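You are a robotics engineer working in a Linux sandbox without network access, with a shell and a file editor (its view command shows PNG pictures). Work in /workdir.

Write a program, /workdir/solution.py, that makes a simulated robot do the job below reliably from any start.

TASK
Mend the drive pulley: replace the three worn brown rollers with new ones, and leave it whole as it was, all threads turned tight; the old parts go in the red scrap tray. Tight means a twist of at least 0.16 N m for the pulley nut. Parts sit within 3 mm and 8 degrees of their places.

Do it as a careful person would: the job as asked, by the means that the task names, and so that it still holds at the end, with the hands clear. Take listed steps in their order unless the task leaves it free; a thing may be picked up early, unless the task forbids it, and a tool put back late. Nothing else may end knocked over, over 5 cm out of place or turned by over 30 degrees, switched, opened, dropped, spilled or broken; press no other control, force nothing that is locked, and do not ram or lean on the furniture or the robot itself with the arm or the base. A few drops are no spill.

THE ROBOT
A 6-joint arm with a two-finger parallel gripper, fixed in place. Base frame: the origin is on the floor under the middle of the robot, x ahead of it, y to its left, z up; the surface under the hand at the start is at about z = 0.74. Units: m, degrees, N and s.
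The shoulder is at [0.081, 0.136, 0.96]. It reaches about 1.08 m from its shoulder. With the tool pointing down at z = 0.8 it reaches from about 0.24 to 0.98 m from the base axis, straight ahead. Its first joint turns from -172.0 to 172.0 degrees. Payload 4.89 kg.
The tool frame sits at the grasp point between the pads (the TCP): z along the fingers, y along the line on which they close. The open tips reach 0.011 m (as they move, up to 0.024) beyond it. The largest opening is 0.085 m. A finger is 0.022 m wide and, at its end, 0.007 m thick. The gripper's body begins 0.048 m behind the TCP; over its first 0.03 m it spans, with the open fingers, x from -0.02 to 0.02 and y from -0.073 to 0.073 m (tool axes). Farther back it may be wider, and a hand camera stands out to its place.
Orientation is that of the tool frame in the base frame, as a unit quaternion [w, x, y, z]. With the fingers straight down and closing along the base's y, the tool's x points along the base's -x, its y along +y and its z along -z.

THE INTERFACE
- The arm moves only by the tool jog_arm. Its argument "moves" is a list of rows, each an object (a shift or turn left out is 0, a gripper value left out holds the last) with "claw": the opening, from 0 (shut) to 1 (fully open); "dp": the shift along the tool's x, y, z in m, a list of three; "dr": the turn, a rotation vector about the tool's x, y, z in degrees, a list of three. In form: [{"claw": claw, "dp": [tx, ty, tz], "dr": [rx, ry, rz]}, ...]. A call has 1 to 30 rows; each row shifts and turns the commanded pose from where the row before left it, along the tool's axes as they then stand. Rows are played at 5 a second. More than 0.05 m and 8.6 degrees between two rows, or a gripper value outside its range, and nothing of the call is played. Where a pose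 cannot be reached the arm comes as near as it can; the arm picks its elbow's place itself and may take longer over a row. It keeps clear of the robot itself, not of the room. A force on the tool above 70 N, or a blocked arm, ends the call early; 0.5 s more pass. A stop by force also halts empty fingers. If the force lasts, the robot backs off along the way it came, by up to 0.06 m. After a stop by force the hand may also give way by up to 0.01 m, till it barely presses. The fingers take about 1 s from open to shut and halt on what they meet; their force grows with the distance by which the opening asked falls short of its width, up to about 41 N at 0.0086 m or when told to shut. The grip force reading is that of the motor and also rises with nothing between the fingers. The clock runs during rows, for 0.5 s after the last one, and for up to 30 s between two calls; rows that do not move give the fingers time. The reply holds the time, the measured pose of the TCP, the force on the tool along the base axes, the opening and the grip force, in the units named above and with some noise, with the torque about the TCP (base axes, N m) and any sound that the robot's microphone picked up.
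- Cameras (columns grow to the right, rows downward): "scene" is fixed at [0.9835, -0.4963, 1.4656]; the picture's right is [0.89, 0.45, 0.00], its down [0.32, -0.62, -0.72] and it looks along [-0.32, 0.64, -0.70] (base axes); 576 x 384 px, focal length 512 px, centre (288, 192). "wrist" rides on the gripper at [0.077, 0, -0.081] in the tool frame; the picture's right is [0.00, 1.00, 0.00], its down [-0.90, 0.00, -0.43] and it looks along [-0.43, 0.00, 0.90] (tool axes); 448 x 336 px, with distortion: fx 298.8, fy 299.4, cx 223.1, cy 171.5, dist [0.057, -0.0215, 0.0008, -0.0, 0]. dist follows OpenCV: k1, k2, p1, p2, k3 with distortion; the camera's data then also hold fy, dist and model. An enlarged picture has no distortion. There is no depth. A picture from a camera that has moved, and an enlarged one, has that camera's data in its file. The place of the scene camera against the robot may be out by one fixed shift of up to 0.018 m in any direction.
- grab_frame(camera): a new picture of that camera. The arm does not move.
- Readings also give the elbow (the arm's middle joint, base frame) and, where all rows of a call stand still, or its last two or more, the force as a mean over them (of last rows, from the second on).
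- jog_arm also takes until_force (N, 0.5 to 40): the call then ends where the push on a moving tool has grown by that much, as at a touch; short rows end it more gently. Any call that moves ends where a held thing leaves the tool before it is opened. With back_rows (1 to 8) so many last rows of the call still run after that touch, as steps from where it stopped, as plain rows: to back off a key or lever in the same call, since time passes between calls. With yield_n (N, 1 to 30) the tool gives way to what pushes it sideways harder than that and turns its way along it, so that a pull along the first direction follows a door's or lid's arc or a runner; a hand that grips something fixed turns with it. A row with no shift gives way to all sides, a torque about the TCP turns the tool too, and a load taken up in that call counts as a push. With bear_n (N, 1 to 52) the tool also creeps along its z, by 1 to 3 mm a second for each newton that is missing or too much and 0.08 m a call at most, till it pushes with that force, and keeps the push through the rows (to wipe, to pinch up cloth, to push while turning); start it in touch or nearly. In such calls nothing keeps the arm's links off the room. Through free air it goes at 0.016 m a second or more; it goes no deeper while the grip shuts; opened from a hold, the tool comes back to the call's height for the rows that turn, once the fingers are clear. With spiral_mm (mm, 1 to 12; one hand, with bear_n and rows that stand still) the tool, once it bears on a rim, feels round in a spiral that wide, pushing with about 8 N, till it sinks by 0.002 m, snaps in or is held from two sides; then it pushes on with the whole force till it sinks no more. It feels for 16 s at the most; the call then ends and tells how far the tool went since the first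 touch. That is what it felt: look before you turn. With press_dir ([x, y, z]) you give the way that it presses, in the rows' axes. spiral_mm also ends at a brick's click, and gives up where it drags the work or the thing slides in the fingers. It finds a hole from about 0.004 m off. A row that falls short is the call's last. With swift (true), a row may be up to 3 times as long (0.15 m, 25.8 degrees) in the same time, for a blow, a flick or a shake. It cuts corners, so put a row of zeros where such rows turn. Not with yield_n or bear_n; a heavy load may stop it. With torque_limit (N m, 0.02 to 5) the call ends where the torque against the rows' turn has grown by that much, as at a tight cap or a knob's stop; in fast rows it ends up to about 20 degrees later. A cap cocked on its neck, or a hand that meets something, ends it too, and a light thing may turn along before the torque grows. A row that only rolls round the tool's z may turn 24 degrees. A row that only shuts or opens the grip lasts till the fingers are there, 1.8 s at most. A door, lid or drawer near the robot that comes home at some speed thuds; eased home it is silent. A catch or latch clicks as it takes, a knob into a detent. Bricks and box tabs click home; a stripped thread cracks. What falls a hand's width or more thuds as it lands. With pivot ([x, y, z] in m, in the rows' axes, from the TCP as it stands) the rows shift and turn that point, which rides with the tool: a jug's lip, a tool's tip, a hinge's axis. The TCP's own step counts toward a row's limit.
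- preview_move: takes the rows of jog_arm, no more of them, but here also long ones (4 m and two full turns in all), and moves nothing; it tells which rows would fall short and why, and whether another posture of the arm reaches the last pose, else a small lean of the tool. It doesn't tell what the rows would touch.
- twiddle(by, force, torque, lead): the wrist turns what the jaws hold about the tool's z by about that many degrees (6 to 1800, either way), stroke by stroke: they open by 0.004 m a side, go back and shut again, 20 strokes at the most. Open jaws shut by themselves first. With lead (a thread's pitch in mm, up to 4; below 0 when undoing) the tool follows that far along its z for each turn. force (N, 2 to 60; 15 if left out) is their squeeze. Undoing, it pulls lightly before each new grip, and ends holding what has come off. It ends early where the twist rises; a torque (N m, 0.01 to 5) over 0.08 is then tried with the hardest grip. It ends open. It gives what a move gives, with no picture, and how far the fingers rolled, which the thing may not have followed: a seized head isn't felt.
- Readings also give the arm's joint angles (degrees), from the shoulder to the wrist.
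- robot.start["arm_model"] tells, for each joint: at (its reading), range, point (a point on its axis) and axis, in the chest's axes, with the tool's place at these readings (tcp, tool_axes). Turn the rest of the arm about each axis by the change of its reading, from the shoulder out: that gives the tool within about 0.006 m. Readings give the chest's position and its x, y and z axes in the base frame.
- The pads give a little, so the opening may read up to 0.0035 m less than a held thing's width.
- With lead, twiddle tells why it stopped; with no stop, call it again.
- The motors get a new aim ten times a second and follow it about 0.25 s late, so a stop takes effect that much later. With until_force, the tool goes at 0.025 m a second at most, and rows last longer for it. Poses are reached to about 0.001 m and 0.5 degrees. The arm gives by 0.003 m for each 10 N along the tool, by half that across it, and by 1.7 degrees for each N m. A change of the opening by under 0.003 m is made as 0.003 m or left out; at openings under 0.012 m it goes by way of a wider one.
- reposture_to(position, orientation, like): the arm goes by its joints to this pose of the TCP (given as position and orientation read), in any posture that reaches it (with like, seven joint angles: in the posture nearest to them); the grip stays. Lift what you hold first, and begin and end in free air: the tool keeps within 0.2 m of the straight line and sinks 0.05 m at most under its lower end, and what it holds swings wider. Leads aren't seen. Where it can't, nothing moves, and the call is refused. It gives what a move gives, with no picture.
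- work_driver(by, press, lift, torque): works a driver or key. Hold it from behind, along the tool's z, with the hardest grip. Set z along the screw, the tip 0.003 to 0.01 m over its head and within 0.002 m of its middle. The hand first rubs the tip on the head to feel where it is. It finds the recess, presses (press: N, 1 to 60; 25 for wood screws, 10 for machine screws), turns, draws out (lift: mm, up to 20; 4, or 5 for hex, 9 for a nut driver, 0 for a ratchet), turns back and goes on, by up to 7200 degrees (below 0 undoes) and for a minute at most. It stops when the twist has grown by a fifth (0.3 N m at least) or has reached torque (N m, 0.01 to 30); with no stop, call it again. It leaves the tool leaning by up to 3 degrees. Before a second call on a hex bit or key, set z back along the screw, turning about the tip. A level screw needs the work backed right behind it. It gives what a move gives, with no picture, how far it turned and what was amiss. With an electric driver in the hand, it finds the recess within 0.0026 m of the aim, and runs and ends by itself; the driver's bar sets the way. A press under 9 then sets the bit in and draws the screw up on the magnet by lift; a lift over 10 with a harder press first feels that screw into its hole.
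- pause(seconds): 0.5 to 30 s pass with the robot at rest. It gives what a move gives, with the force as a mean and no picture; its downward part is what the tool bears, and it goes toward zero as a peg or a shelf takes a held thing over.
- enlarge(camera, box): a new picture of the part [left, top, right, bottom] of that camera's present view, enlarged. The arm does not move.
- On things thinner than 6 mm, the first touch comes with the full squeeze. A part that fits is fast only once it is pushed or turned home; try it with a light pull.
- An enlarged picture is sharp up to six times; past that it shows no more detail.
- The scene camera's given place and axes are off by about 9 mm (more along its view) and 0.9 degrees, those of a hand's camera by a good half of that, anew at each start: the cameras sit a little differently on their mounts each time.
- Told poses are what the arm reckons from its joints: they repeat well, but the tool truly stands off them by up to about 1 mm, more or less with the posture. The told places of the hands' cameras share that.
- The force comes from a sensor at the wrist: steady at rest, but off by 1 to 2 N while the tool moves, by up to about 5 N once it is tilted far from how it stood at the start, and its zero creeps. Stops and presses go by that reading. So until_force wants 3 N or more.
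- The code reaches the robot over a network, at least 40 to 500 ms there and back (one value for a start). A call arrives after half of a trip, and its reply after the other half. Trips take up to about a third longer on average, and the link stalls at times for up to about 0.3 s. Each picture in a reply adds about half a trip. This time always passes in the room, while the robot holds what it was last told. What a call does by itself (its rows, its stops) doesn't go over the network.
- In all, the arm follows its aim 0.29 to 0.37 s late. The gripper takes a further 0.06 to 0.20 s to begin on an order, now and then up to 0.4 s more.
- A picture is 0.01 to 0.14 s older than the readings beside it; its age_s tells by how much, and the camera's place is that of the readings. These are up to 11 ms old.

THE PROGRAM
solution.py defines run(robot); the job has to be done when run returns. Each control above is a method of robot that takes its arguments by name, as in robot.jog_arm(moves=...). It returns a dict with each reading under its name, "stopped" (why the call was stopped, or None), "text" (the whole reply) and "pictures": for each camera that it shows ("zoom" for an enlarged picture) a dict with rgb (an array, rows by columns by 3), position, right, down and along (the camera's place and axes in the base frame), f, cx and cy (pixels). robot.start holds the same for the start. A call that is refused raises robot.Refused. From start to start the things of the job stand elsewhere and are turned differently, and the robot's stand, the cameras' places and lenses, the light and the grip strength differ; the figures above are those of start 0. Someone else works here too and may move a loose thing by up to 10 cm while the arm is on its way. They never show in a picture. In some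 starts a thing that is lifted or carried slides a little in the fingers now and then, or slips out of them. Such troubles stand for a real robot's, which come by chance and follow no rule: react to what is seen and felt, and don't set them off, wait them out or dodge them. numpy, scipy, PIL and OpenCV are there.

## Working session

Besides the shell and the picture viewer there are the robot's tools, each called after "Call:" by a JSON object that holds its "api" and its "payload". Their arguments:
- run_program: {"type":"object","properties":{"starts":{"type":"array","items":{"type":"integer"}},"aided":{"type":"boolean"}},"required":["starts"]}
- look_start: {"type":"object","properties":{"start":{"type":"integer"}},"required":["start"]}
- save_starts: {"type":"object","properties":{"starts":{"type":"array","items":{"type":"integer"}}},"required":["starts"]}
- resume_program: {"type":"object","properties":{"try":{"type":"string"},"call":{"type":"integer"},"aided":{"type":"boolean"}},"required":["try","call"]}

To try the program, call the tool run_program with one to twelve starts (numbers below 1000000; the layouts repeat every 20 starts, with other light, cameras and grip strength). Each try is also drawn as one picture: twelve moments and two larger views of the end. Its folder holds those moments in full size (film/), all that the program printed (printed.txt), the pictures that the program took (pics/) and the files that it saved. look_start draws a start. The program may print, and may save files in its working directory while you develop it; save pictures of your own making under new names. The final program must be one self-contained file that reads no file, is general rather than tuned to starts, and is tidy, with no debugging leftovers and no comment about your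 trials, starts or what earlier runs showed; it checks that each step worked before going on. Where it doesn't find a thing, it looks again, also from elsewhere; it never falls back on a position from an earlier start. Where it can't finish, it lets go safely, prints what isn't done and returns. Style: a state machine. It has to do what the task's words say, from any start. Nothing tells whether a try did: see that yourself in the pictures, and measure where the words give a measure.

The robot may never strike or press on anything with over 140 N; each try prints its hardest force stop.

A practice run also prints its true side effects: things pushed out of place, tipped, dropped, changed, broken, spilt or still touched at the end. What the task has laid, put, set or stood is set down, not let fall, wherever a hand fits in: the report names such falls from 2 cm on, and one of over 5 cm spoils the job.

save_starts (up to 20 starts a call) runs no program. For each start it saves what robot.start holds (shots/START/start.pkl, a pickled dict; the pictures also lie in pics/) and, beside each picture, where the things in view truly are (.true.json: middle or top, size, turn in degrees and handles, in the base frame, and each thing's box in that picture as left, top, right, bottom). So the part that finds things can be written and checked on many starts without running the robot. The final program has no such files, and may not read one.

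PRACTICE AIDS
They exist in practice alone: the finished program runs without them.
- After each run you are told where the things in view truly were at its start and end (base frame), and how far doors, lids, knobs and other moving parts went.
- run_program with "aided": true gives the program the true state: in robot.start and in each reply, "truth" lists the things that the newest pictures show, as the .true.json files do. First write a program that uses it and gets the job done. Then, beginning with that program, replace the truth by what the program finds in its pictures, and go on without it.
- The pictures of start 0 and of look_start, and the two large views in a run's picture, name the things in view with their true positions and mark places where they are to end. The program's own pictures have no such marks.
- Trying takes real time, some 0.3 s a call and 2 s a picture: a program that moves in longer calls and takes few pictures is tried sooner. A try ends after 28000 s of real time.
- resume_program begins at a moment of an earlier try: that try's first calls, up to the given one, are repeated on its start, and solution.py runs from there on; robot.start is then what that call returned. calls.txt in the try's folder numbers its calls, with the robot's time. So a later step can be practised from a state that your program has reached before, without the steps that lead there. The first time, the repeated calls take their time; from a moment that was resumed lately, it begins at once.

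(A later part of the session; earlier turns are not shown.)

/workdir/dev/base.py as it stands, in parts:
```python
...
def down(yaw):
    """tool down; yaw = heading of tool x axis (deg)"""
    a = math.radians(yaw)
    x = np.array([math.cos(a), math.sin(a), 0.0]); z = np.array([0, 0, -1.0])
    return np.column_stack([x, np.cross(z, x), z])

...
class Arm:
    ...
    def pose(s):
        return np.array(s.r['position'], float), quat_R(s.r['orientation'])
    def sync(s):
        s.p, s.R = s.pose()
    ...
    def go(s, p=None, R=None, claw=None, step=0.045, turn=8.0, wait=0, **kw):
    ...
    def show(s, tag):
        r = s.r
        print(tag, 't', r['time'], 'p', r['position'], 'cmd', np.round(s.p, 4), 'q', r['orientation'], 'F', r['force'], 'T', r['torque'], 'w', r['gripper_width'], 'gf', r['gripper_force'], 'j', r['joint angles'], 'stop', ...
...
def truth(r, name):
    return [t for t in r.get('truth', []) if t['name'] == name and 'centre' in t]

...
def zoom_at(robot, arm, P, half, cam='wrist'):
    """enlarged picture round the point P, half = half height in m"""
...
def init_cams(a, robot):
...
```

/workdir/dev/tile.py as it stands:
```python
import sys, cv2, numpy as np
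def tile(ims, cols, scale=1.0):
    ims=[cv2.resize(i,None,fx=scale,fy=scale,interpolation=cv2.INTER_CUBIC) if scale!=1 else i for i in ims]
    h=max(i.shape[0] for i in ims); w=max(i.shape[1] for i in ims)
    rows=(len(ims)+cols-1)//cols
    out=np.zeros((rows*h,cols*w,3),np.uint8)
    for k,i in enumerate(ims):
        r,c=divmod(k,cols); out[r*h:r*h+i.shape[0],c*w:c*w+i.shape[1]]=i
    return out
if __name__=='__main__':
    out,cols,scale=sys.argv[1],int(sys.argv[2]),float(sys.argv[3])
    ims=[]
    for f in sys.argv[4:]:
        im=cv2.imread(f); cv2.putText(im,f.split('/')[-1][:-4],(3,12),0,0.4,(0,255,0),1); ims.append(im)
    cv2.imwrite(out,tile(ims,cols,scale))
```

Call:
{"api": "run_program", "payload": {"starts": [0], "aided": true}}

```text
start 0: the program ran to its end; ended at 161 s after 25 calls; force stops 0; side effects: none; picture: runs/003_start0/film.png
truly, at the start (base frame, m): new blue roller middle [0.526, 0.21, 0.756], turned -140.0 degrees; new blue roller middle [0.554, 0.176, 0.756], turned -140.0 degrees; new blue roller middle [0.582, 0.142, 0.756], turned -140.0 degrees; ramp plate middle [0.647, 0.053, 0.804], turned -45.0 degrees; spacer ring middle [0.647, 0.053, 0.817], turned -45.0 degrees; pulley nut middle [0.647, 0.053, 0.829], turned -45.0 degrees; red scrap tray top [0.77, -0.112, 0.744], turned -29.0 degrees; roller board middle [0.623, 0.233, 0.745], turned -50.0 degrees; brass thumb nut middle [0.477, 0.34, 0.764], turned -45.0 degrees; red scrap tray middle [0.77, -0.112, 0.754], turned -29.0 degrees; brass thumb nut middle [0.442, 0.375, 0.764], turned -45.0 degrees
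truly, at the end (base frame, m): new blue roller middle [0.554, 0.176, 0.756], turned -140.0 degrees; new blue roller middle [0.582, 0.142, 0.756], turned -140.0 degrees; ramp plate middle [0.647, 0.053, 0.804], turned -45.0 degrees; spacer ring middle [0.647, 0.053, 0.817], turned -45.0 degrees; pulley nut middle [0.647, 0.053, 0.834], turned -45.0 degrees; red scrap tray top [0.77, -0.112, 0.744], turned -29.0 degrees; roller board middle [0.623, 0.233, 0.745], turned -50.0 degrees; red scrap tray middle [0.77, -0.112, 0.754], turned -29.0 degrees; yellow air inlet middle [0.538, 0.411, 0.766], turned -45.0 degrees; nut board middle [0.473, 0.408, 0.748], turned -45.0 degrees; pressure gauge middle [0.496, 0.453, 0.77], turned -45.0 degrees; drive pulley leaflet middle [0.962, 0.378, 0.873], turned -35.0 degrees
'centre': [0.647, 0.053, 0.831], 'size': [0.024, 0.024, 0.013], 'yaw': -44.0, 'tilt': 0, 'foot_top_z': [0.824, 0.837]}]
time: 85.0
position: [0.6476, 0.0531, 0.8542]
orientation: [0.003, -0.128, 0.992, -0.002]
force: [0.6, -0.1, 0.4]
mean force: [0.49, -0.04, 0.28]
torque: [0.01, 0.08, -0.01]
gripper_width: 0.0329
gripper_force: 0.1
joint angles: [-7.9, 24.1, 0.0, 106.0, 130.5, 90.2, -22.6]
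elbow: [0.2327, -0.017, 1.3479]
chest position: [-0.0, 0.0001, 0.9598]
chest axes: [[1.0, 0.0, 0.0], [0.0, 1.0, 0.0], [0.0, 0.0, 1.0]]
fingers rolled: -360.0
strokes: 4
tw t 85.0 p [0.6476, 0.0531, 0.8542] cmd [0.6476 0.0531 0.8542] q [0.003, -0.128, 0.992, -0.002] F [0.6, -0.1, 0.4] T [0.01, 0.08, -0.01] w 0.0329 gf 0.1 j [-7.9, 24.1, 0.0, 106.0, 130.5, 90.2, -22.6] stop None
[{'name': 'pulley nut', 'centre': [0.647, 0.053, 0.832], 'size': [0.024, 0.024, 0.013], 'yaw': -45.0, 'tilt': 0, 'foot_top_z': [0.825, 0.838]}]
time: 123.3
position: [0.6472, 0.0531, 0.856]
orientation: [0.005, -0.125, 0.992, -0.005]
force: [0.7, 0.2, 0.5]
mean force: [0.61, 0.11, 0.39]
torque: [-0.03, 0.1, -0.02]
gripper_width: 0.0329
gripper_force: 0.1
joint angles: [-7.8, 23.8, 0.0, 106.2, 130.7, 90.4, -22.3]
elbow: [0.231, -0.016, 1.349]
chest position: [-0.0, 0.0001, 0.9598]
chest axes: [[1.0, 0.0, 0.0], [0.0, 1.0, 0.0], [0.0, 0.0, 1.0]]
fingers rolled: -360.0
strokes: 4
tw t 123.3 p [0.6472, 0.0531, 0.856] cmd [0.6472 0.0531 0.856 ] q [0.005, -0.125, 0.992, -0.005] F [0.7, 0.2, 0.5] T [-0.03, 0.1, -0.02] w 0.0329 gf 0.1 j [-7.8, 23.8, 0.0, 106.2, 130.7, 90.4, -22.3] stop None
[{'name': 'pulley nut', 'centre': [0.647, 0.053, 0.833], 'size': [0.024, 0.024, 0.013], 'yaw': -45.0, 'tilt': 0, 'foot_top_z': [0.827, 0.84]}]
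time: 161.3
position: [0.6475, 0.053, 0.8578]
orientation: [0.004, -0.124, 0.992, -0.004]
force: [0.8, 0.0, 0.4]
mean force: [0.71, -0.05, 0.58]
torque: [0.0, 0.11, 0.0]
gripper_width: 0.0329
gripper_force: 0.1
joint angles: [-7.8, 23.7, 0.0, 106.0, 130.2, 90.3, -22.0]
elbow: [0.2298, -0.0161, 1.349]
chest position: [-0.0, 0.0001, 0.9598]
chest axes: [[1.0, 0.0, 0.0], [0.0, 1.0, 0.0], [0.0, 0.0, 1.0]]
fingers rolled: -360.0
strokes: 4
tw t 161.3 p [0.6475, 0.053, 0.8578] cmd [0.6475 0.053  0.8578] q [0.004, -0.124, 0.992, -0.004] F [0.8, 0.0, 0.4] T [0.0, 0.11, 0.0] w 0.0329 gf 0.1 j [-7.8, 23.7, 0.0, 106.0, 130.2, 90.3, -22.0] stop None
[{'name': 'pulley nut', 'centre': [0.647, 0.053, 0.834], 'size': [0.024, 0.024, 0.013], 'yaw': -45.0, 'tilt': 0, 'foot_top_z': [0.828, 0.841]}]
```

```bash
cd /workdir; P=runs/003_start0/pics; ls $P/*.png | tr '\n' ' '; head -24 runs/003_start0/printed.txt | cut -c1-400; python3 dev/tile.py pics/t.png 3 1 $(ls $P/*zoom.png | head -9);  python3 dev/tile.py pics/t2.png 3 1 $(ls $P/*zoom.png | tail -n +9)
```

```text
runs/003_start0/pics/000_scene.png runs/003_start0/pics/000_wrist.png runs/003_start0/pics/001_zoom.png runs/003_start0/pics/002_zoom.png runs/003_start0/pics/003_zoom.png runs/003_start0/pics/004_zoom.png runs/003_start0/pics/005_zoom.png runs/003_start0/pics/007_zoom.png runs/003_start0/pics/008_zoom.png runs/003_start0/pics/010_zoom.png runs/003_start0/pics/014_zoom.png runs/003_start0/pics/015_zoom.png runs/003_start0/pics/017_zoom.png runs/003_start0/pics/018_zoom.png runs/003_start0/pics/021_zoom.png runs/003_start0/pics/024_zoom.png runs/003_start0/pics/027_zoom.png runs/003_start0/pics/030_zoom.png side t 2.2 p [0.5773, 0.0531, 0.9] cmd [0.577 0.053 0.9  ] q [0.342, 0.001, 0.94, -0.002] F [0.0, -1.6, 2.8] T [0.2, 0.15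, 0.17] w 0.0851 gf 0.0 j [-13.0, 12.5, 0.0, 141.7, 193.5, 81.8, -10.1] stop None
pre t 5.3 p [0.6469, 0.0529, 0.8704] cmd [0.647 0.053 0.87 ] q [0.001, -0.129, 0.992, 0.001] F [0.0, 0.2, 0.4] T [-0.04, -0.02, 0.02] w 0.0384 gf 0.0 j [-8.0, 22.6, 0.0, 105.1, 127.8, 89.8, -22.9] stop None
at t 6.8 p [0.6471, 0.0533, 0.8501] cmd [0.647  0.053  0.8495] q [0.002, -0.129, 0.992, 0.001] F [0.0, -0.1, 0.4] T [0.01, 0.0, 0.0] w 0.0384 gf 0.2 j [-8.0, 24.4, 0.0, 106.1, 130.7, 89.8, -22.8] stop None
grip t 8.7 p [0.6472, 0.0531, 0.8501] cmd [0.647  0.053  0.8495] q [0.002, -0.129, 0.992, 0.001] F [0.7, -1.5, 0.6] T [0.03, 0.05, 0.01] w 0.022 gf 41.0 j [-8.0, 24.4, 0.0, 106.1, 130.7, 89.9, -22.8] stop None
time: 46.8
position: [0.6476, 0.0532, 0.8521]
orientation: [0.003, -0.13, 0.992, -0.002]
force: [0.4, 0.0, -0.1]
mean force: [0.47, 0.0, -0.09]
torque: [0.01, 0.06, -0.01]
gripper_width: 0.0329
gripper_force: 0.1
joint angles: [-7.9, 24.2, 0.0, 106.2, 130.8, 90.1, -22.8]
elbow: [0.2341, -0.0169, 1.3481]
chest position: [-0.0, 0.0001, 0.9598]
chest axes: [[1.0, 0.0, 0.0], [0.0, 1.0, 0.0], [0.0, 0.0, 1.0]]
fingers rolled: -360.0
strokes: 4
tw t 46.8 p [0.6476, 0.0532, 0.8521] cmd [0.6476 0.0532 0.8521] q [0.003, -0.13, 0.992, -0.002] F [0.4, 0.0, -0.1] T [0.01, 0.06, -0.01] w 0.0329 gf 0.1 j [-7.9, 24.2, 0.0, 106.2, 130.8, 90.1, -22.8] stop None
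[{'name': 'pulley nut', 'centre': [0.647, 0.053, 0.831], 'size': [0.024, 0.024, 0.013], 'yaw': -44.0, 'tilt': 0, 'foot_top_z': [0.824, 0.837]}]
time: 85.0
position: [0.6476, 0.0531, 0.8542]
orientation: [0.003, -0.128, 0.992, -0.002]
force: [0.6, -0.1, 0.4]
```

View /workdir/pics/t.png

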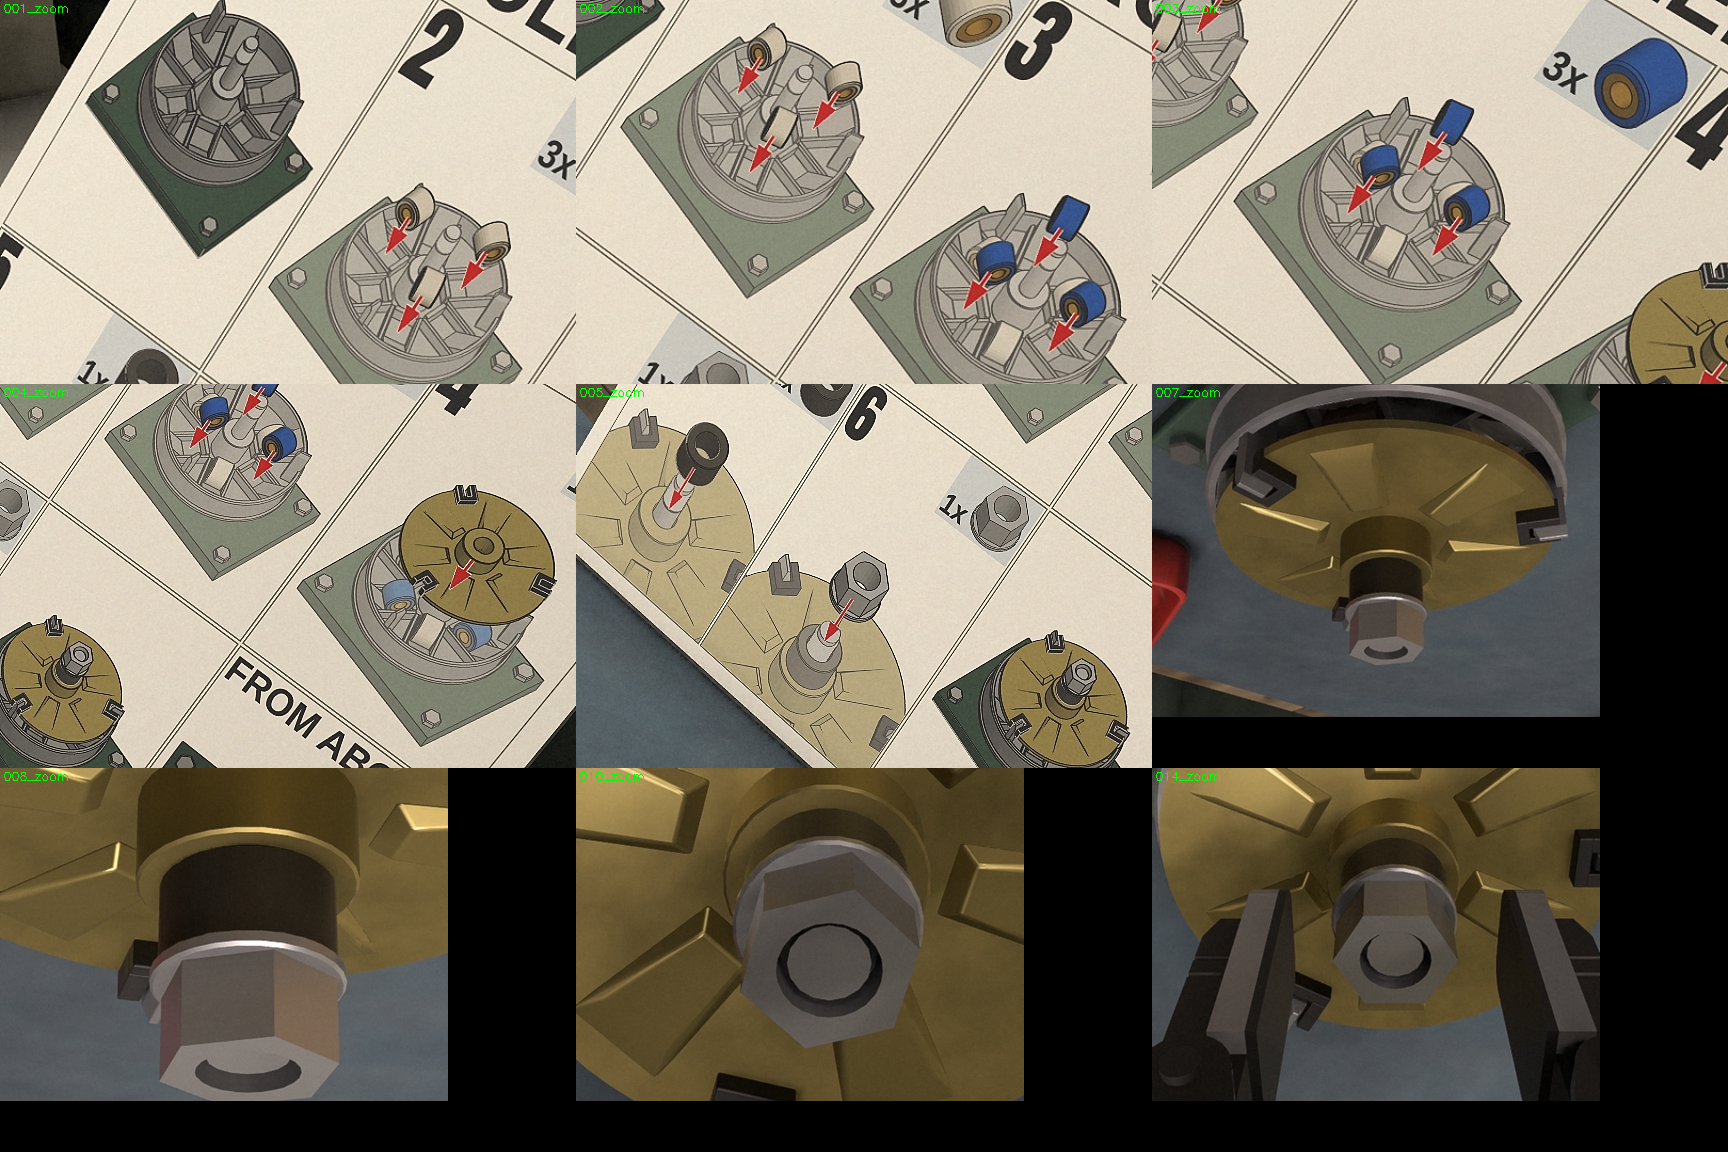

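View /workdir/pics/t2.png

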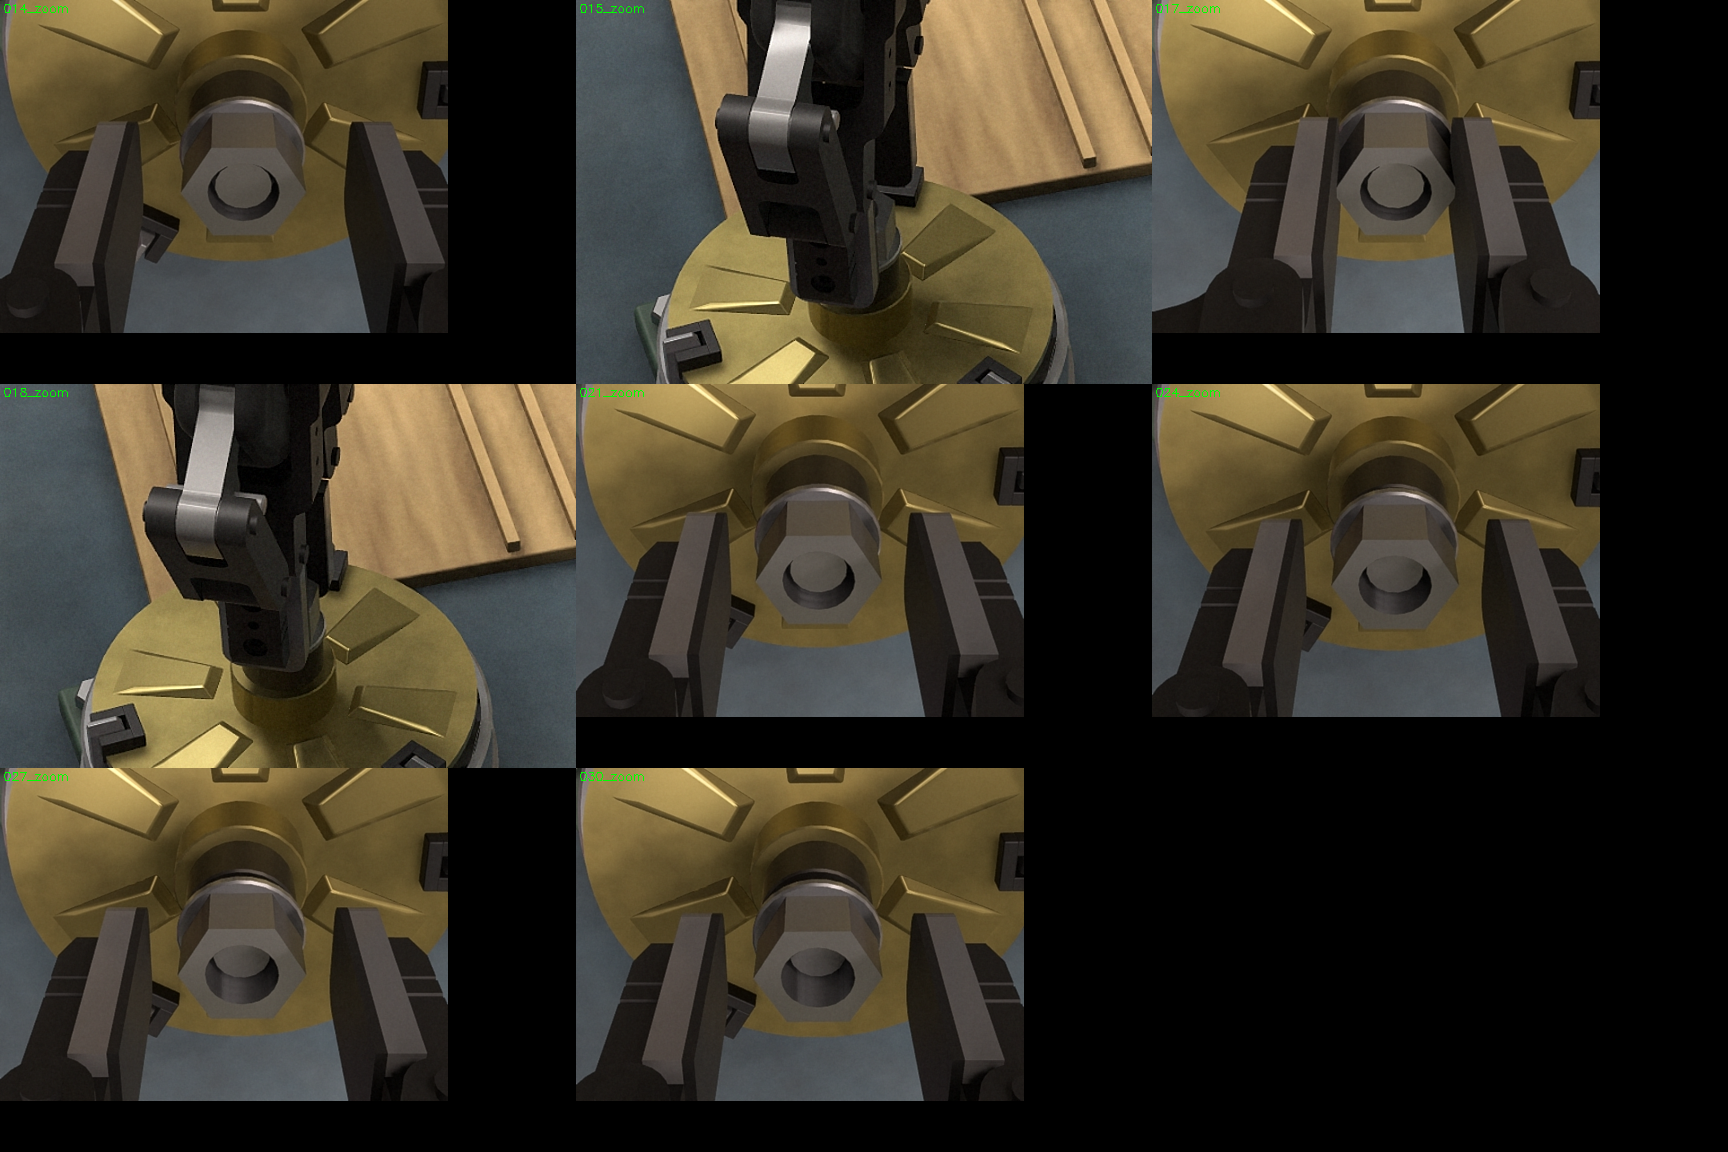

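```bash
cd /workdir; cat >> dev/base.py <<'EOF'

def heading(R):
    return math.degrees(math.atan2(R[1, 0], R[0, 0]))

def roll(a, deg, dz=0.0, per=20.0, claw=None, wait=0, **kw):
    """deg>0: counter-clockwise from above"""
    n = max(1, math.ceil(abs(deg) / per))
    rows = [{'dp': [0, 0, -dz / n], 'dr': [0, 0, -deg / n]} for _ in range(n)] + [{'dp': [0, 0, 0]} for _ in range(wait)]
    if claw is not None: rows[0]['claw'] = claw
    a.r = a.robot.jog_arm(moves=rows, **kw)
    if a.r['stopped']: a.sync()
    else:
        a.p = a.p + a.R @ np.array([0, 0, -dz]); a.R = a.R @ Rot.from_rotvec([0, 0, -deg], degrees=True).as_matrix()
    return a.r
EOF
cat > dev/e3.py <<'EOF'
import time
def run(robot):
    a = Arm(robot); init_cams(a, robot)
    c = np.array(truth(robot.start, 'pulley nut')[0]['centre'])
    a.go([c[0], c[1], 0.87], down(180), claw=0.4)
    roll(a, -135); a.show('pre')
    z = 0.8495
    a.go([c[0], c[1], z], step=0.01, until_force=8); a.show('at')
    turned = 0
    for i in range(12):
        a.go(claw=0.0); a.show('grip')
        if i == 0:
            for k in range(5):
                roll(a, 4, 0.00125*4/360); a.show('brk')
            roll(a, 280, 0.00125*280/360)
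        else:
            roll(a, 300, 0.00125*300/360)
        a.show('turned'); turned += 300
        z += 0.00125*300/360
        if i >= 4:
            a.go([c[0], c[1], z+0.0015], wait=2); a.show('pull')
            f = a.r['force'][2]
            r = zoom_at(robot, a, [c[0], c[1], 0.83], 0.03); print(turned, truth(r, 'pulley nut'))
            if f > -2: break
            a.go([c[0], c[1], z])
        a.go(claw=0.36)
        roll(a, -300)
    a.go([c[0], c[1], 0.88], step=0.01, until_force=8); a.show('off')
    r = zoom_at(robot, a, a.p - [0,0,0.02], 0.03); print(truth(r, 'pulley nut'))
    zoom_at(robot, a, [c[0], c[1], 0.83], 0.05, 'scene')
EOF
cat dev/base.py dev/e3.py > solution.py
```

```text
(no output)
```

Call:
{"api": "run_program", "payload": {"starts": [0], "aided": true}}

```text
start 0: the program ran to its end; ended at 100 s after 52 calls; force stops 0; side effects: vr nut is still touched; picture: runs/004_start0/film.png
truly, at the start (base frame, m): new blue roller middle [0.526, 0.21, 0.756], turned -140.0 degrees; new blue roller middle [0.554, 0.176, 0.756], turned -140.0 degrees; new blue roller middle [0.582, 0.142, 0.756], turned -140.0 degrees; ramp plate middle [0.647, 0.053, 0.804], turned -45.0 degrees; spacer ring middle [0.647, 0.053, 0.817], turned -45.0 degrees; pulley nut middle [0.647, 0.053, 0.829], turned -45.0 degrees; red scrap tray top [0.77, -0.112, 0.744], turned -29.0 degrees; roller board middle [0.623, 0.233, 0.745], turned -50.0 degrees; brass thumb nut middle [0.477, 0.34, 0.764], turned -45.0 degrees; red scrap tray middle [0.77, -0.112, 0.754], turned -29.0 degrees; brass thumb nut middle [0.442, 0.375, 0.764], turned -45.0 degrees
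truly, at the end (base frame, m): new blue roller middle [0.526, 0.21, 0.756], turned -140.0 degrees; new blue roller middle [0.554, 0.176, 0.756], turned -140.0 degrees; new blue roller middle [0.582, 0.142, 0.756], turned -140.0 degrees; ramp plate middle [0.647, 0.053, 0.804], turned -45.0 degrees; spacer ring middle [0.647, 0.053, 0.817], turned -45.0 degrees; pulley nut middle [0.647, 0.053, 0.86], turned -165.0 degrees; red scrap tray top [0.77, -0.112, 0.744], turned -29.0 degrees; roller board middle [0.623, 0.233, 0.745], turned -50.0 degrees; red scrap tray middle [0.77, -0.112, 0.754], turned -29.0 degrees; yellow air inlet middle [0.538, 0.411, 0.766], turned -45.0 degrees; nut board middle [0.473, 0.408, 0.748], turned -45.0 degrees; pressure gauge middle [0.496, 0.453, 0.77], turned -45.0 degrees; drive pulley leaflet middle [0.962, 0.378, 0.873], turned -35.0 degrees
 [0.6472, 0.0528, 0.858] cmd [0.647  0.053  0.8558] q [-0.001, 0.992, -0.13, -0.002] F [0.4, -0.6, -3.1] T [0.06, 0.06, -0.03] w 0.0188 gf 41.3 j [-8.0, 23.8, 0.0, 105.5, 129.2, 89.9, -173.1] stop None
pull t 70.9 p [0.6472, 0.0528, 0.858] cmd [0.647  0.053  0.8573] q [-0.001, 0.992, -0.13, -0.002] F [0.6, -0.4, -6.0] T [0.05, 0.06, 0.0] w 0.0188 gf 40.7 j [-8.0, 23.8, 0.0, 105.5, 129.2, 89.9, -173.1] stop None
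1800 [{'name': 'pulley nut', 'centre': [0.647, 0.053, 0.836], 'size': [0.024, 0.024, 0.013], 'yaw': -45.0, 'tilt': 0, 'foot_top_z': [0.829, 0.842]}]
grip t 78.4 p [0.6473, 0.0529, 0.8581] cmd [0.647  0.053  0.8558] q [-0.001, 0.924, 0.383, 0.0] F [0.0, -0.1, 0.2] T [0.04, 0.03, -0.01] w 0.0188 gf 40.3 j [-8.0, 23.8, 0.0, 105.5, 129.2, 89.9, 127.0] stop None
turned t 83.0 p [0.6473, 0.0529, 0.8592] cmd [0.647  0.053  0.8568] q [-0.001, 0.991, -0.131, 0.0] F [0.1, 0.1, -1.1] T [-0.06, 0.02, 0.0] w 0.0188 gf 40.8 j [-8.0, 23.7, 0.0, 105.6, 129.2, 89.9, -173.0] stop None
pull t 84.3 p [0.6473, 0.0529, 0.8592] cmd [0.647  0.053  0.8583] q [-0.001, 0.991, -0.131, 0.0] F [0.5, 0.0, -7.4] T [-0.02, 0.04, 0.01] w 0.0188 gf 40.9 j [-8.0, 23.6, 0.0, 105.6, 129.2, 89.9, -173.0] stop None
2100 [{'name': 'pulley nut', 'centre': [0.647, 0.053, 0.837], 'size': [0.024, 0.024, 0.013], 'yaw': -105.0, 'tilt': 0, 'foot_top_z': [0.83, 0.843]}]
grip t 92.9 p [0.6473, 0.0527, 0.8601] cmd [0.647  0.053  0.8568] q [0.0, 0.924, 0.382, 0.0] F [0.3, -0.3, -0.2] T [0.02, 0.01, -0.01] w 0.0188 gf 40.9 j [-8.0, 23.6, 0.0, 105.5, 129.0, 90.0, 127.1] stop None
turned t 96.7 p [0.6477, 0.0528, 0.8608] cmd [0.647  0.053  0.8578] q [0.001, 0.991, -0.131, -0.001] F [-0.4, -0.1, -0.2] T [0.01, -0.06, -0.01] w 0.0188 gf 41.5 j [-7.9, 23.6, 0.0, 105.3, 128.8, 90.1, -172.8] stop None
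pull t 98.0 p [0.6475, 0.0527, 0.863] cmd [0.647  0.053  0.8593] q [0.001, 0.991, -0.132, -0.001] F [0.2, -0.2, -0.5] T [0.01, 0.02, -0.01] w 0.0188 gf 41.1 j [-7.9, 23.4, 0.0, 105.2, 128.5, 90.1, -172.7] stop None
2400 [{'name': 'pulley nut', 'centre': [0.647, 0.053, 0.84], 'size': [0.024, 0.024, 0.013], 'yaw': -165.0, 'tilt': 0, 'foot_top_z': [0.833, 0.846]}]
off t 99.6 p [0.6474, 0.0526, 0.8837] cmd [0.647 0.053 0.88 ] q [0.001, 0.991, -0.132, -0.001] F [0.2, 0.4, -0.1] T [-0.05, 0.02, -0.02] w 0.0188 gf 41.0 j [-7.9, 21.7, 0.0, 104.1, 125.6, 90.1, -172.8] stop None
[{'name': 'pulley nut', 'centre': [0.647, 0.053, 0.86], 'size': [0.024, 0.024, 0.013], 'yaw': -165.0, 'tilt': 0, 'foot_top_z': [0.854, 0.867]}]
```

```bash
cd /workdir; cut -c1-330 runs/004_start0/printed.txt | sed 's/ q \[[^]]*\]//; s/ stop None//; s/j \[.*, \([-0-9.]*\)\]/j7 \1/'; tail -3 runs/004_start0/calls.txt
```

```text
pre t 3.8 p [0.6479, 0.0526, 0.8695] cmd [0.647 0.053 0.87 ] F [0.3, 0.3, 0.4] T [-0.05, 0.02, 0.0] w 0.0344 gf 0.0 j7 126.9
at t 5.3 p [0.6477, 0.0526, 0.8497] cmd [0.647  0.053  0.8495] F [0.0, 0.1, 0.5] T [-0.03, 0.0, 0.01] w 0.0344 gf 0.1 j7 126.8
grip t 6.8 p [0.6474, 0.0528, 0.8497] cmd [0.647  0.053  0.8495] F [-0.5, 1.7, 0.6] T [-0.01, 0.04, 0.03] w 0.0188 gf 40.4 j7 127.2
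brk t 7.8 p [0.6474, 0.0528, 0.8497] cmd [0.647  0.053  0.8495] F [0.2, 0.4, 0.8] T [0.02, -0.02, -0.1] w 0.0188 gf 41.2 j7 123.4
brk t 8.7 p [0.6474, 0.0528, 0.8498] cmd [0.647  0.053  0.8495] F [0.0, 0.2, 0.7] T [-0.01, 0.0, -0.08] w 0.0188 gf 41.2 j7 119.3
brk t 9.6 p [0.6474, 0.0528, 0.8498] cmd [0.647  0.053  0.8495] F [0.4, 0.0, 0.5] T [-0.02, 0.04, -0.05] w 0.0188 gf 40.6 j7 115.2
brk t 10.5 p [0.6475, 0.0528, 0.8498] cmd [0.647  0.053  0.8496] F [0.6, -0.1, 0.9] T [0.0, 0.08, -0.04] w 0.0188 gf 41.0 j7 111.2
brk t 11.4 p [0.6475, 0.0528, 0.8498] cmd [0.647  0.053  0.8496] F [0.5, 0.0, 0.9] T [0.01, 0.07, -0.04] w 0.0188 gf 40.9 j7 107.2
turned t 14.9 p [0.6474, 0.0529, 0.8508] cmd [0.647  0.053  0.8505] F [0.2, 0.0, 0.5] T [-0.02, 0.03, -0.03] w 0.0188 gf 40.8 j7 -173.1
grip t 21.4 p [0.6474, 0.0528, 0.8511] cmd [0.647  0.053  0.8505] F [0.0, 0.9, 0.2] T [-0.02, 0.06, -0.03] w 0.0188 gf 40.7 j7 127.3
turned t 25.1 p [0.6473, 0.053, 0.8521] cmd [0.647  0.053  0.8516] F [0.4, 0.4, 0.4] T [-0.05, 0.05, -0.03] w 0.0188 gf 40.7 j7 -172.6
grip t 31.4 p [0.6473, 0.0529, 0.8525] cmd [0.647  0.053  0.8516] F [0.5, 0.0, 0.0] T [0.01, 0.08, -0.02] w 0.0188 gf 40.9 j7 127.0
turned t 35.1 p [0.6472, 0.0531, 0.8536] cmd [0.647  0.053  0.8526] F [0.0, 0.2, 0.5] T [0.01, 0.06, -0.03] w 0.0188 gf 41.1 j7 -172.9
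grip t 41.5 p [0.6471, 0.0529, 0.8537] cmd [0.647  0.053  0.8526] F [0.9, -0.4, 0.3] T [-0.02, 0.05, -0.01] w 0.0188 gf 41.0 j7 127.1
turned t 46.1 p [0.6472, 0.0529, 0.8548] cmd [0.647  0.053  0.8537] F [0.4, -0.5, -3.0] T [0.05, 0.0, 0.01] w 0.0188 gf 40.7 j7 -173.0
grip t 53.7 p [0.6475, 0.0528, 0.8552] cmd [0.647  0.053  0.8537] F [0.2, 0.1, 0.4] T [-0.03, 0.0, 0.0] w 0.0188 gf 40.9 j7 127.1
turned t 57.4 p [0.6475, 0.0528, 0.8563] cmd [0.647  0.053  0.8547] F [0.4, -0.3, -2.3] T [0.01, 0.01, -0.02] w 0.0188 gf 41.0 j7 -172.9
pull t 58.7 p [0.6475, 0.0528, 0.8563] cmd [0.647  0.053  0.8562] F [0.3, -0.4, -5.9] T [0.03, 0.02, 0.01] w 0.0188 gf 41.4 j7 -172.8
1500 [{'name': 'pulley nut', 'centre': [0.647, 0.053, 0.835], 'size': [0.024, 0.024, 0.013], 'yaw': 15.0, 'tilt': 0, 'foot_top_z': [0.828, 0.841]}]
grip t 65.8 p [0.6475, 0.0527, 0.8567] cmd [0.647  0.053  0.8547] F [-0.6, 0.3, 0.1] T [0.06, 0.05, -0.01] w 0.0188 gf 40.8 j7 127.1
turned t 69.6 p [0.6472, 0.0528, 0.858] cmd [0.647  0.053  0.8558] F [0.4, -0.6, -3.1] T [0.06, 0.06, -0.03] w 0.0188 gf 41.3 j7 -173.1
pull t 70.9 p [0.6472, 0.0528, 0.858] cmd [0.647  0.053  0.8573] F [0.6, -0.4, -6.0] T [0.05, 0.06, 0.0] w 0.0188 gf 40.7 j7 -173.1
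1800 [{'name': 'pulley nut', 'centre': [0.647, 0.053, 0.836], 'size': [0.024, 0.024, 0.013], 'yaw': -45.0, 'tilt': 0, 'foot_top_z': [0.829, 0.842]}]
grip t 78.4 p [0.6473, 0.0529, 0.8581] cmd [0.647  0.053  0.8558] F [0.0, -0.1, 0.2] T [0.04, 0.03, -0.01] w 0.0188 gf 40.3 j7 127.0
turned t 83.0 p [0.6473, 0.0529, 0.8592] cmd [0.647  0.053  0.8568] F [0.1, 0.1, -1.1] T [-0.06, 0.02, 0.0] w 0.0188 gf 40.8 j7 -173.0
pull t 84.3 p [0.6473, 0.0529, 0.8592] cmd [0.647  0.053  0.8583] F [0.5, 0.0, -7.4] T [-0.02, 0.04, 0.01] w 0.0188 gf 40.9 j7 -173.0
2100 [{'name': 'pulley nut', 'centre': [0.647, 0.053, 0.837], 'size': [0.024, 0.024, 0.013], 'yaw': -105.0, 'tilt': 0, 'foot_top_z': [0.83, 0.843]}]
grip t 92.9 p [0.6473, 0.0527, 0.8601] cmd [0.647  0.053  0.8568] F [0.3, -0.3, -0.2] T [0.02, 0.01, -0.01] w 0.0188 gf 40.9 j7 127.1
turned t 96.7 p [0.6477, 0.0528, 0.8608] cmd [0.647  0.053  0.8578] F [-0.4, -0.1, -0.2] T [0.01, -0.06, -0.01] w 0.0188 gf 41.5 j7 -172.8
pull t 98.0 p [0.6475, 0.0527, 0.863] cmd [0.647  0.053  0.8593] F [0.2, -0.2, -0.5] T [0.01, 0.02, -0.01] w 0.0188 gf 41.1 j7 -172.7
2400 [{'name': 'pulley nut', 'centre': [0.647, 0.053, 0.84], 'size': [0.024, 0.024, 0.013], 'yaw': -165.0, 'tilt': 0, 'foot_top_z': [0.833, 0.846]}]
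off t 99.6 p [0.6474, 0.0526, 0.8837] cmd [0.647 0.053 0.88 ] F [0.2, 0.4, -0.1] T [-0.05, 0.02, -0.02] w 0.0188 gf 41.0 j7 -172.8
[{'name': 'pulley nut', 'centre': [0.647, 0.053, 0.86], 'size': [0.024, 0.024, 0.013], 'yaw': -165.0, 'tilt': 0, 'foot_top_z': [0.854, 0.867]}]
50 99.6 s jog_arm
51 99.7 s enlarge
52 99.7 s enlarge
```

```bash
cd /workdir; cat > dev/e4.py <<'EOF'
def mv(a, p=None, R=None, **kw):
    p = a.p.copy() if p is None else p
    R = a.R.copy() if R is None else R
    a.sync()
    return a.go(p, R, **kw)

def run(robot):
    a = Arm(robot); init_cams(a, robot)
    c = np.array([0.6472, 0.0529])
    for i in range(4):
        a.r = robot.jog_arm(moves=[{'dp':[0,0,0]}]); a.show('still')
    roll(a, -165)
    P = [0.80, 0.02]
    mv(a, [*P, 0.885], down(180)); mv(a, [*P, 0.785]); a.show('over')
    mv(a, [*P, 0.75], until_force=4, step=0.003); a.show('touch')
    for i in range(3):
        a.r = robot.jog_arm(moves=[{'dp':[0,0,0]}]*2); a.show('still')
    a.go(claw=0.4); a.show('open')
    mv(a, [*P, 0.80]); r = zoom_at(robot, a, [*P, 0.75], 0.03); print(truth(r, 'pulley nut'))
    mv(a, [*P, 0.88]); mv(a, [*c, 0.88])
    zoom_at(robot, a, [*c, 0.82], 0.025)
    mv(a, [*c, 0.837], until_force=5, step=0.01); a.show('at')
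    a.go(claw=0); a.show('grip')
    mv(a, [*c, 0.875], until_force=8, step=0.01); a.show('up')
    r = zoom_at(robot, a, a.p - [0,0,0.02], 0.03); print(truth(r, 'spacer ring'))
    P = [0.80, 0.08]
    mv(a, [*P, 0.875]); mv(a, [*P, 0.785]); 
    mv(a, [*P, 0.75], until_force=4, step=0.003); a.show('touch')
    a.go(claw=0.45); a.show('open')
    mv(a, [*P, 0.80]); r = zoom_at(robot, a, [*P, 0.75], 0.03); print(truth(r, 'spacer ring'))
    mv(a, [*P, 0.88]); mv(a, [*c, 0.88])
    zoom_at(robot, a, [*c, 0.82], 0.025)
    mv(a, [*c, 0.84], step=0.01, until_force=5)
    mv(a, [*c, 0.815], until_force=4, step=0.002); a.show('tips on plate')
    mv(a, [*c, a.pose()[0][2]+0.0025], wait=2); a.show('at')
    a.go(claw=0); a.show('grip')
    zoom_at(robot, a, [*c, 0.81], 0.05)
    mv(a, [*c, 0.885], until_force=10, step=0.005, wait=3); a.show('up')
    r = robot.grab_frame(camera='wrist'); print(truth(r, 'ramp plate'))
    zoom_at(robot, a, [*c, 0.83], 0.07, 'scene')
    P = [0.78, 0.17]
    mv(a, [*P, 0.885]); mv(a, [*P, 0.785]); 
    mv(a, [*P, 0.75], until_force=4, step=0.003); a.show('touch')
    a.go(claw=0.5); a.show('open')
    mv(a, [*P, 0.85]); r = robot.grab_frame(camera='wrist'); print(truth(r, 'ramp plate'))
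    mv(a, [*P, 0.89]); mv(a, [*c, 0.89], claw=1.0)
    r = zoom_at(robot, a, [*c, 0.79], 0.06); print(r['truth'])
    zoom_at(robot, a, [*c, 0.79], 0.06, 'scene')
    mv(a, [c[0]+0.05, c[1], 0.89], down(180) @ Rot.from_rotvec([0, 25.4, 0], degrees=True).as_matrix()); a.show('top')
    r = zoom_at(robot, a, [*c, 0.79], 0.06)
    mv(a, [*c, 0.89], down(180))
EOF
cat dev/base.py dev/e4.py > solution.py
```

```text
(no output)
```

Call:
{"api": "resume_program", "payload": {"try": "004_start0", "call": 50, "aided": true}}

```text
start 0: the program crashed; ended at 100 s after 1 calls; force stops 0; side effects: vr nut is still touched; picture: runs/005_start0/film.png
truly, at the start (base frame, m): new blue roller middle [0.526, 0.21, 0.756], turned -140.0 degrees; new blue roller middle [0.554, 0.176, 0.756], turned -140.0 degrees; new blue roller middle [0.582, 0.142, 0.756], turned -140.0 degrees; ramp plate middle [0.647, 0.053, 0.804], turned -45.0 degrees; spacer ring middle [0.647, 0.053, 0.817], turned -45.0 degrees; pulley nut middle [0.647, 0.053, 0.829], turned -45.0 degrees; red scrap tray top [0.77, -0.112, 0.744], turned -29.0 degrees; roller board middle [0.623, 0.233, 0.745], turned -50.0 degrees; brass thumb nut middle [0.477, 0.34, 0.764], turned -45.0 degrees; red scrap tray middle [0.77, -0.112, 0.754], turned -29.0 degrees; brass thumb nut middle [0.442, 0.375, 0.764], turned -45.0 degrees
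truly, at the end (base frame, m): new blue roller middle [0.526, 0.21, 0.756], turned -140.0 degrees; new blue roller middle [0.554, 0.176, 0.756], turned -140.0 degrees; new blue roller middle [0.582, 0.142, 0.756], turned -140.0 degrees; ramp plate middle [0.647, 0.053, 0.804], turned -45.0 degrees; spacer ring middle [0.647, 0.053, 0.817], turned -45.0 degrees; pulley nut middle [0.647, 0.053, 0.86], turned -165.0 degrees; red scrap tray top [0.77, -0.112, 0.744], turned -29.0 degrees; roller board middle [0.623, 0.233, 0.745], turned -50.0 degrees; red scrap tray middle [0.77, -0.112, 0.754], turned -29.0 degrees; yellow air inlet middle [0.538, 0.411, 0.766], turned -45.0 degrees; nut board middle [0.473, 0.408, 0.748], turned -45.0 degrees; pressure gauge middle [0.496, 0.453, 0.77], turned -45.0 degrees; drive pulley leaflet middle [0.962, 0.378, 0.873], turned -35.0 degrees
Traceback (most recent call last):
  File "solution.py", line 109, in run
    a = Arm(robot); init_cams(a, robot)
                    ~~~~~~~~~^^^^^^^^^^
  File "solution.py", line 81, in init_cams
    st = robot.grab_frame(camera='wrist'); a.r = st; a.sync()
                                                     ~~~~~~^^
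  File "solution.py", line 22, in sync
    s.p, s.R = s.pose()
               ~~~~~~^^
  File "solution.py", line 20, in pose
    return np.array(s.r['position'], float), quat_R(s.r['orientation'])
                    ~~~^^^^^^^^^^^^
KeyError: 'position'
```

```bash
cd /workdir; sed -i "s/st = robot.grab_frame(camera='wrist'); a.r = st; a.sync()/st = robot.grab_frame(camera='wrist'); print(st.keys())/" dev/base.py; cat dev/base.py dev/e4.py > solution.py
```

```text
(no output)
```

Call:
{"api": "resume_program", "payload": {"try": "004_start0", "call": 50, "aided": true}}

```text
start 0: the program ran to its end; ended at 162 s after 53 calls; force stops 0; side effects: none; picture: runs/006_start0/film.png
truly, at the start (base frame, m): new blue roller middle [0.526, 0.21, 0.756], turned -140.0 degrees; new blue roller middle [0.554, 0.176, 0.756], turned -140.0 degrees; new blue roller middle [0.582, 0.142, 0.756], turned -140.0 degrees; ramp plate middle [0.647, 0.053, 0.804], turned -45.0 degrees; spacer ring middle [0.647, 0.053, 0.817], turned -45.0 degrees; pulley nut middle [0.647, 0.053, 0.829], turned -45.0 degrees; red scrap tray top [0.77, -0.112, 0.744], turned -29.0 degrees; roller board middle [0.623, 0.233, 0.745], turned -50.0 degrees; brass thumb nut middle [0.477, 0.34, 0.764], turned -45.0 degrees; red scrap tray middle [0.77, -0.112, 0.754], turned -29.0 degrees; brass thumb nut middle [0.442, 0.375, 0.764], turned -45.0 degrees
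truly, at the end (base frame, m): new blue roller middle [0.554, 0.176, 0.756], turned -140.0 degrees; new blue roller middle [0.582, 0.142, 0.756], turned -140.0 degrees; white roller middle [0.677, 0.061, 0.786], turned 15.0 degrees; white roller middle [0.625, 0.075, 0.786], turned 135.0 degrees; white roller middle [0.639, 0.023, 0.786], turned -105.0 degrees; ramp plate middle [0.779, 0.17, 0.747], turned -45.0 degrees; spacer ring middle [0.735, 0.052, 0.746], turned -60.0 degrees; pulley nut middle [0.8, 0.02, 0.746], turned 30.0 degrees; worn brown roller middle [0.669, 0.031, 0.786], turned -45.0 degrees; worn brown roller middle [0.655, 0.083, 0.786], turned 75.0 degrees; worn brown roller middle [0.617, 0.045, 0.786], turned -165.0 degrees; red scrap tray top [0.77, -0.112, 0.744], turned -29.0 degrees; roller board middle [0.623, 0.233, 0.745], turned -50.0 degrees; red scrap tray middle [0.77, -0.112, 0.754], turned -29.0 degrees; yellow air inlet middle [0.538, 0.411, 0.766], turned -45.0 degrees; nut board middle [0.473, 0.408, 0.748], turned -45.0 degrees
p_z': [0.74, 0.754]}]
[{'name': 'white roller', 'centre': [0.677, 0.061, 0.786], 'size': [0.02, 0.02, 0.015], 'yaw': 15.0, 'tilt': 90, 'foot_top_z': [0.776, 0.796]}, {'name': 'white roller', 'centre': [0.625, 0.075, 0.786], 'size': [0.02, 0.02, 0.015], 'yaw': 135.0, 'tilt': 90, 'foot_top_z': [0.776, 0.796]}, {'name': 'white roller', 'centre': [0.639, 0.023, 0.786], 'size': [0.02, 0.02, 0.015], 'yaw': -105.0, 'tilt': 90, 'foot_top_z': [0.776, 0.796]}, {'name': 'ramp plate', 'centre': [0.779, 0.17, 0.747], 'size': [0.103, 0.103, 0.014], 'yaw': -45.0, 'tilt': 0, 'foot_top_z': [0.74, 0.754]}, {'name': 'spacer ring', 'centre': [0.735, 0.052, 0.746], 'size': [0.022, 0.022, 0.012], 'yaw': -60.0, 'tilt': 180, 'foot_top_z':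 [0.74, 0.752]}, {'name': 'pulley nut', 'centre': [0.8, 0.02, 0.746], 'size': [0.024, 0.024, 0.013], 'yaw': 30.0, 'tilt': 0, 'foot_top_z': [0.74, 0.753]}, {'name': 'worn brown roller', 'centre': [0.669, 0.031, 0.786], 'size': [0.02, 0.02, 0.015], 'yaw': -45.0, 'tilt': 90, 'foot_top_z': [0.776, 0.796]}, {'name': 'worn brown roller', 'centre': [0.655, 0.083, 0.786], 'size': [0.02, 0.02, 0.015], 'yaw': 75.0, 'tilt': 90, 'foot_top_z': [0.776, 0.796]}, {'name': 'worn brown roller', 'centre': [0.617, 0.045, 0.786], 'size': [0.02, 0.02, 0.015], 'yaw': -165.0, 'tilt': 90, 'foot_top_z': [0.776, 0.796]}, {'name': 'red scrap tray', 'top': [0.77, -0.112, 0.744], 'size': [0.12, 0.1], 'yaw': -29.0}, {'name': 'roller board', 'centre': [0.623, 0.233, 0.745], 'size': [0.132, 0.24, 0.01], 'yaw': -50.0, 'tilt': 0, 'foot_top_z': [0.74, 0.75]}, {'name': 'red scrap tray', 'centre': [0.77, -0.112, 0.754], 'size': [0.13, 0.11, 0.028], 'yaw': -29.0, 'tilt': 0, 'foot_top_z': [0.74, 0.768]}, {'name': 'yellow air inlet', 'centre': [0.538, 0.411, 0.766], 'size': [0.014, 0.014, 0.043], 'yaw': -45.0, 'tilt': 0, 'foot_top_z': [0.745, 0.788]}, {'name': 'nut board', 'centre': [0.473, 0.408, 0.748], 'size': [0.142, 0.136, 0.017], 'yaw': -45.0, 'tilt': 0, 'foot_top_z': [0.74, 0.757]}, {'name': 'pressure gauge', 'centre': [0.496, 0.453, 0.77], 'size': [0.042, 0.042, 0.05], 'yaw': -45.0, 'tilt': 0, 'foot_top_z': [0.745, 0.795]}, {'name': 'drive pulley leaflet', 'centre': [0.962, 0.378, 0.873], 'size': [0.42, 0.193, 0.265], 'yaw': -35.0, 'tilt': 0, 'foot_top_z': [0.74, 1.005]}]
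top t 160.1 p [0.6976, 0.0534, 0.8899] cmd [0.6972 0.0529 0.89  ] q [-0.22, -0.001, 0.976, -0.003] F [0.5, 1.1, -1.2] T [-0.14, 0.17, 0.07] w 0.0851 gf 0.0 j [-6.1, 39.9, 0.0, 70.1, 84.8, 93.0, -5.5] stop None
```

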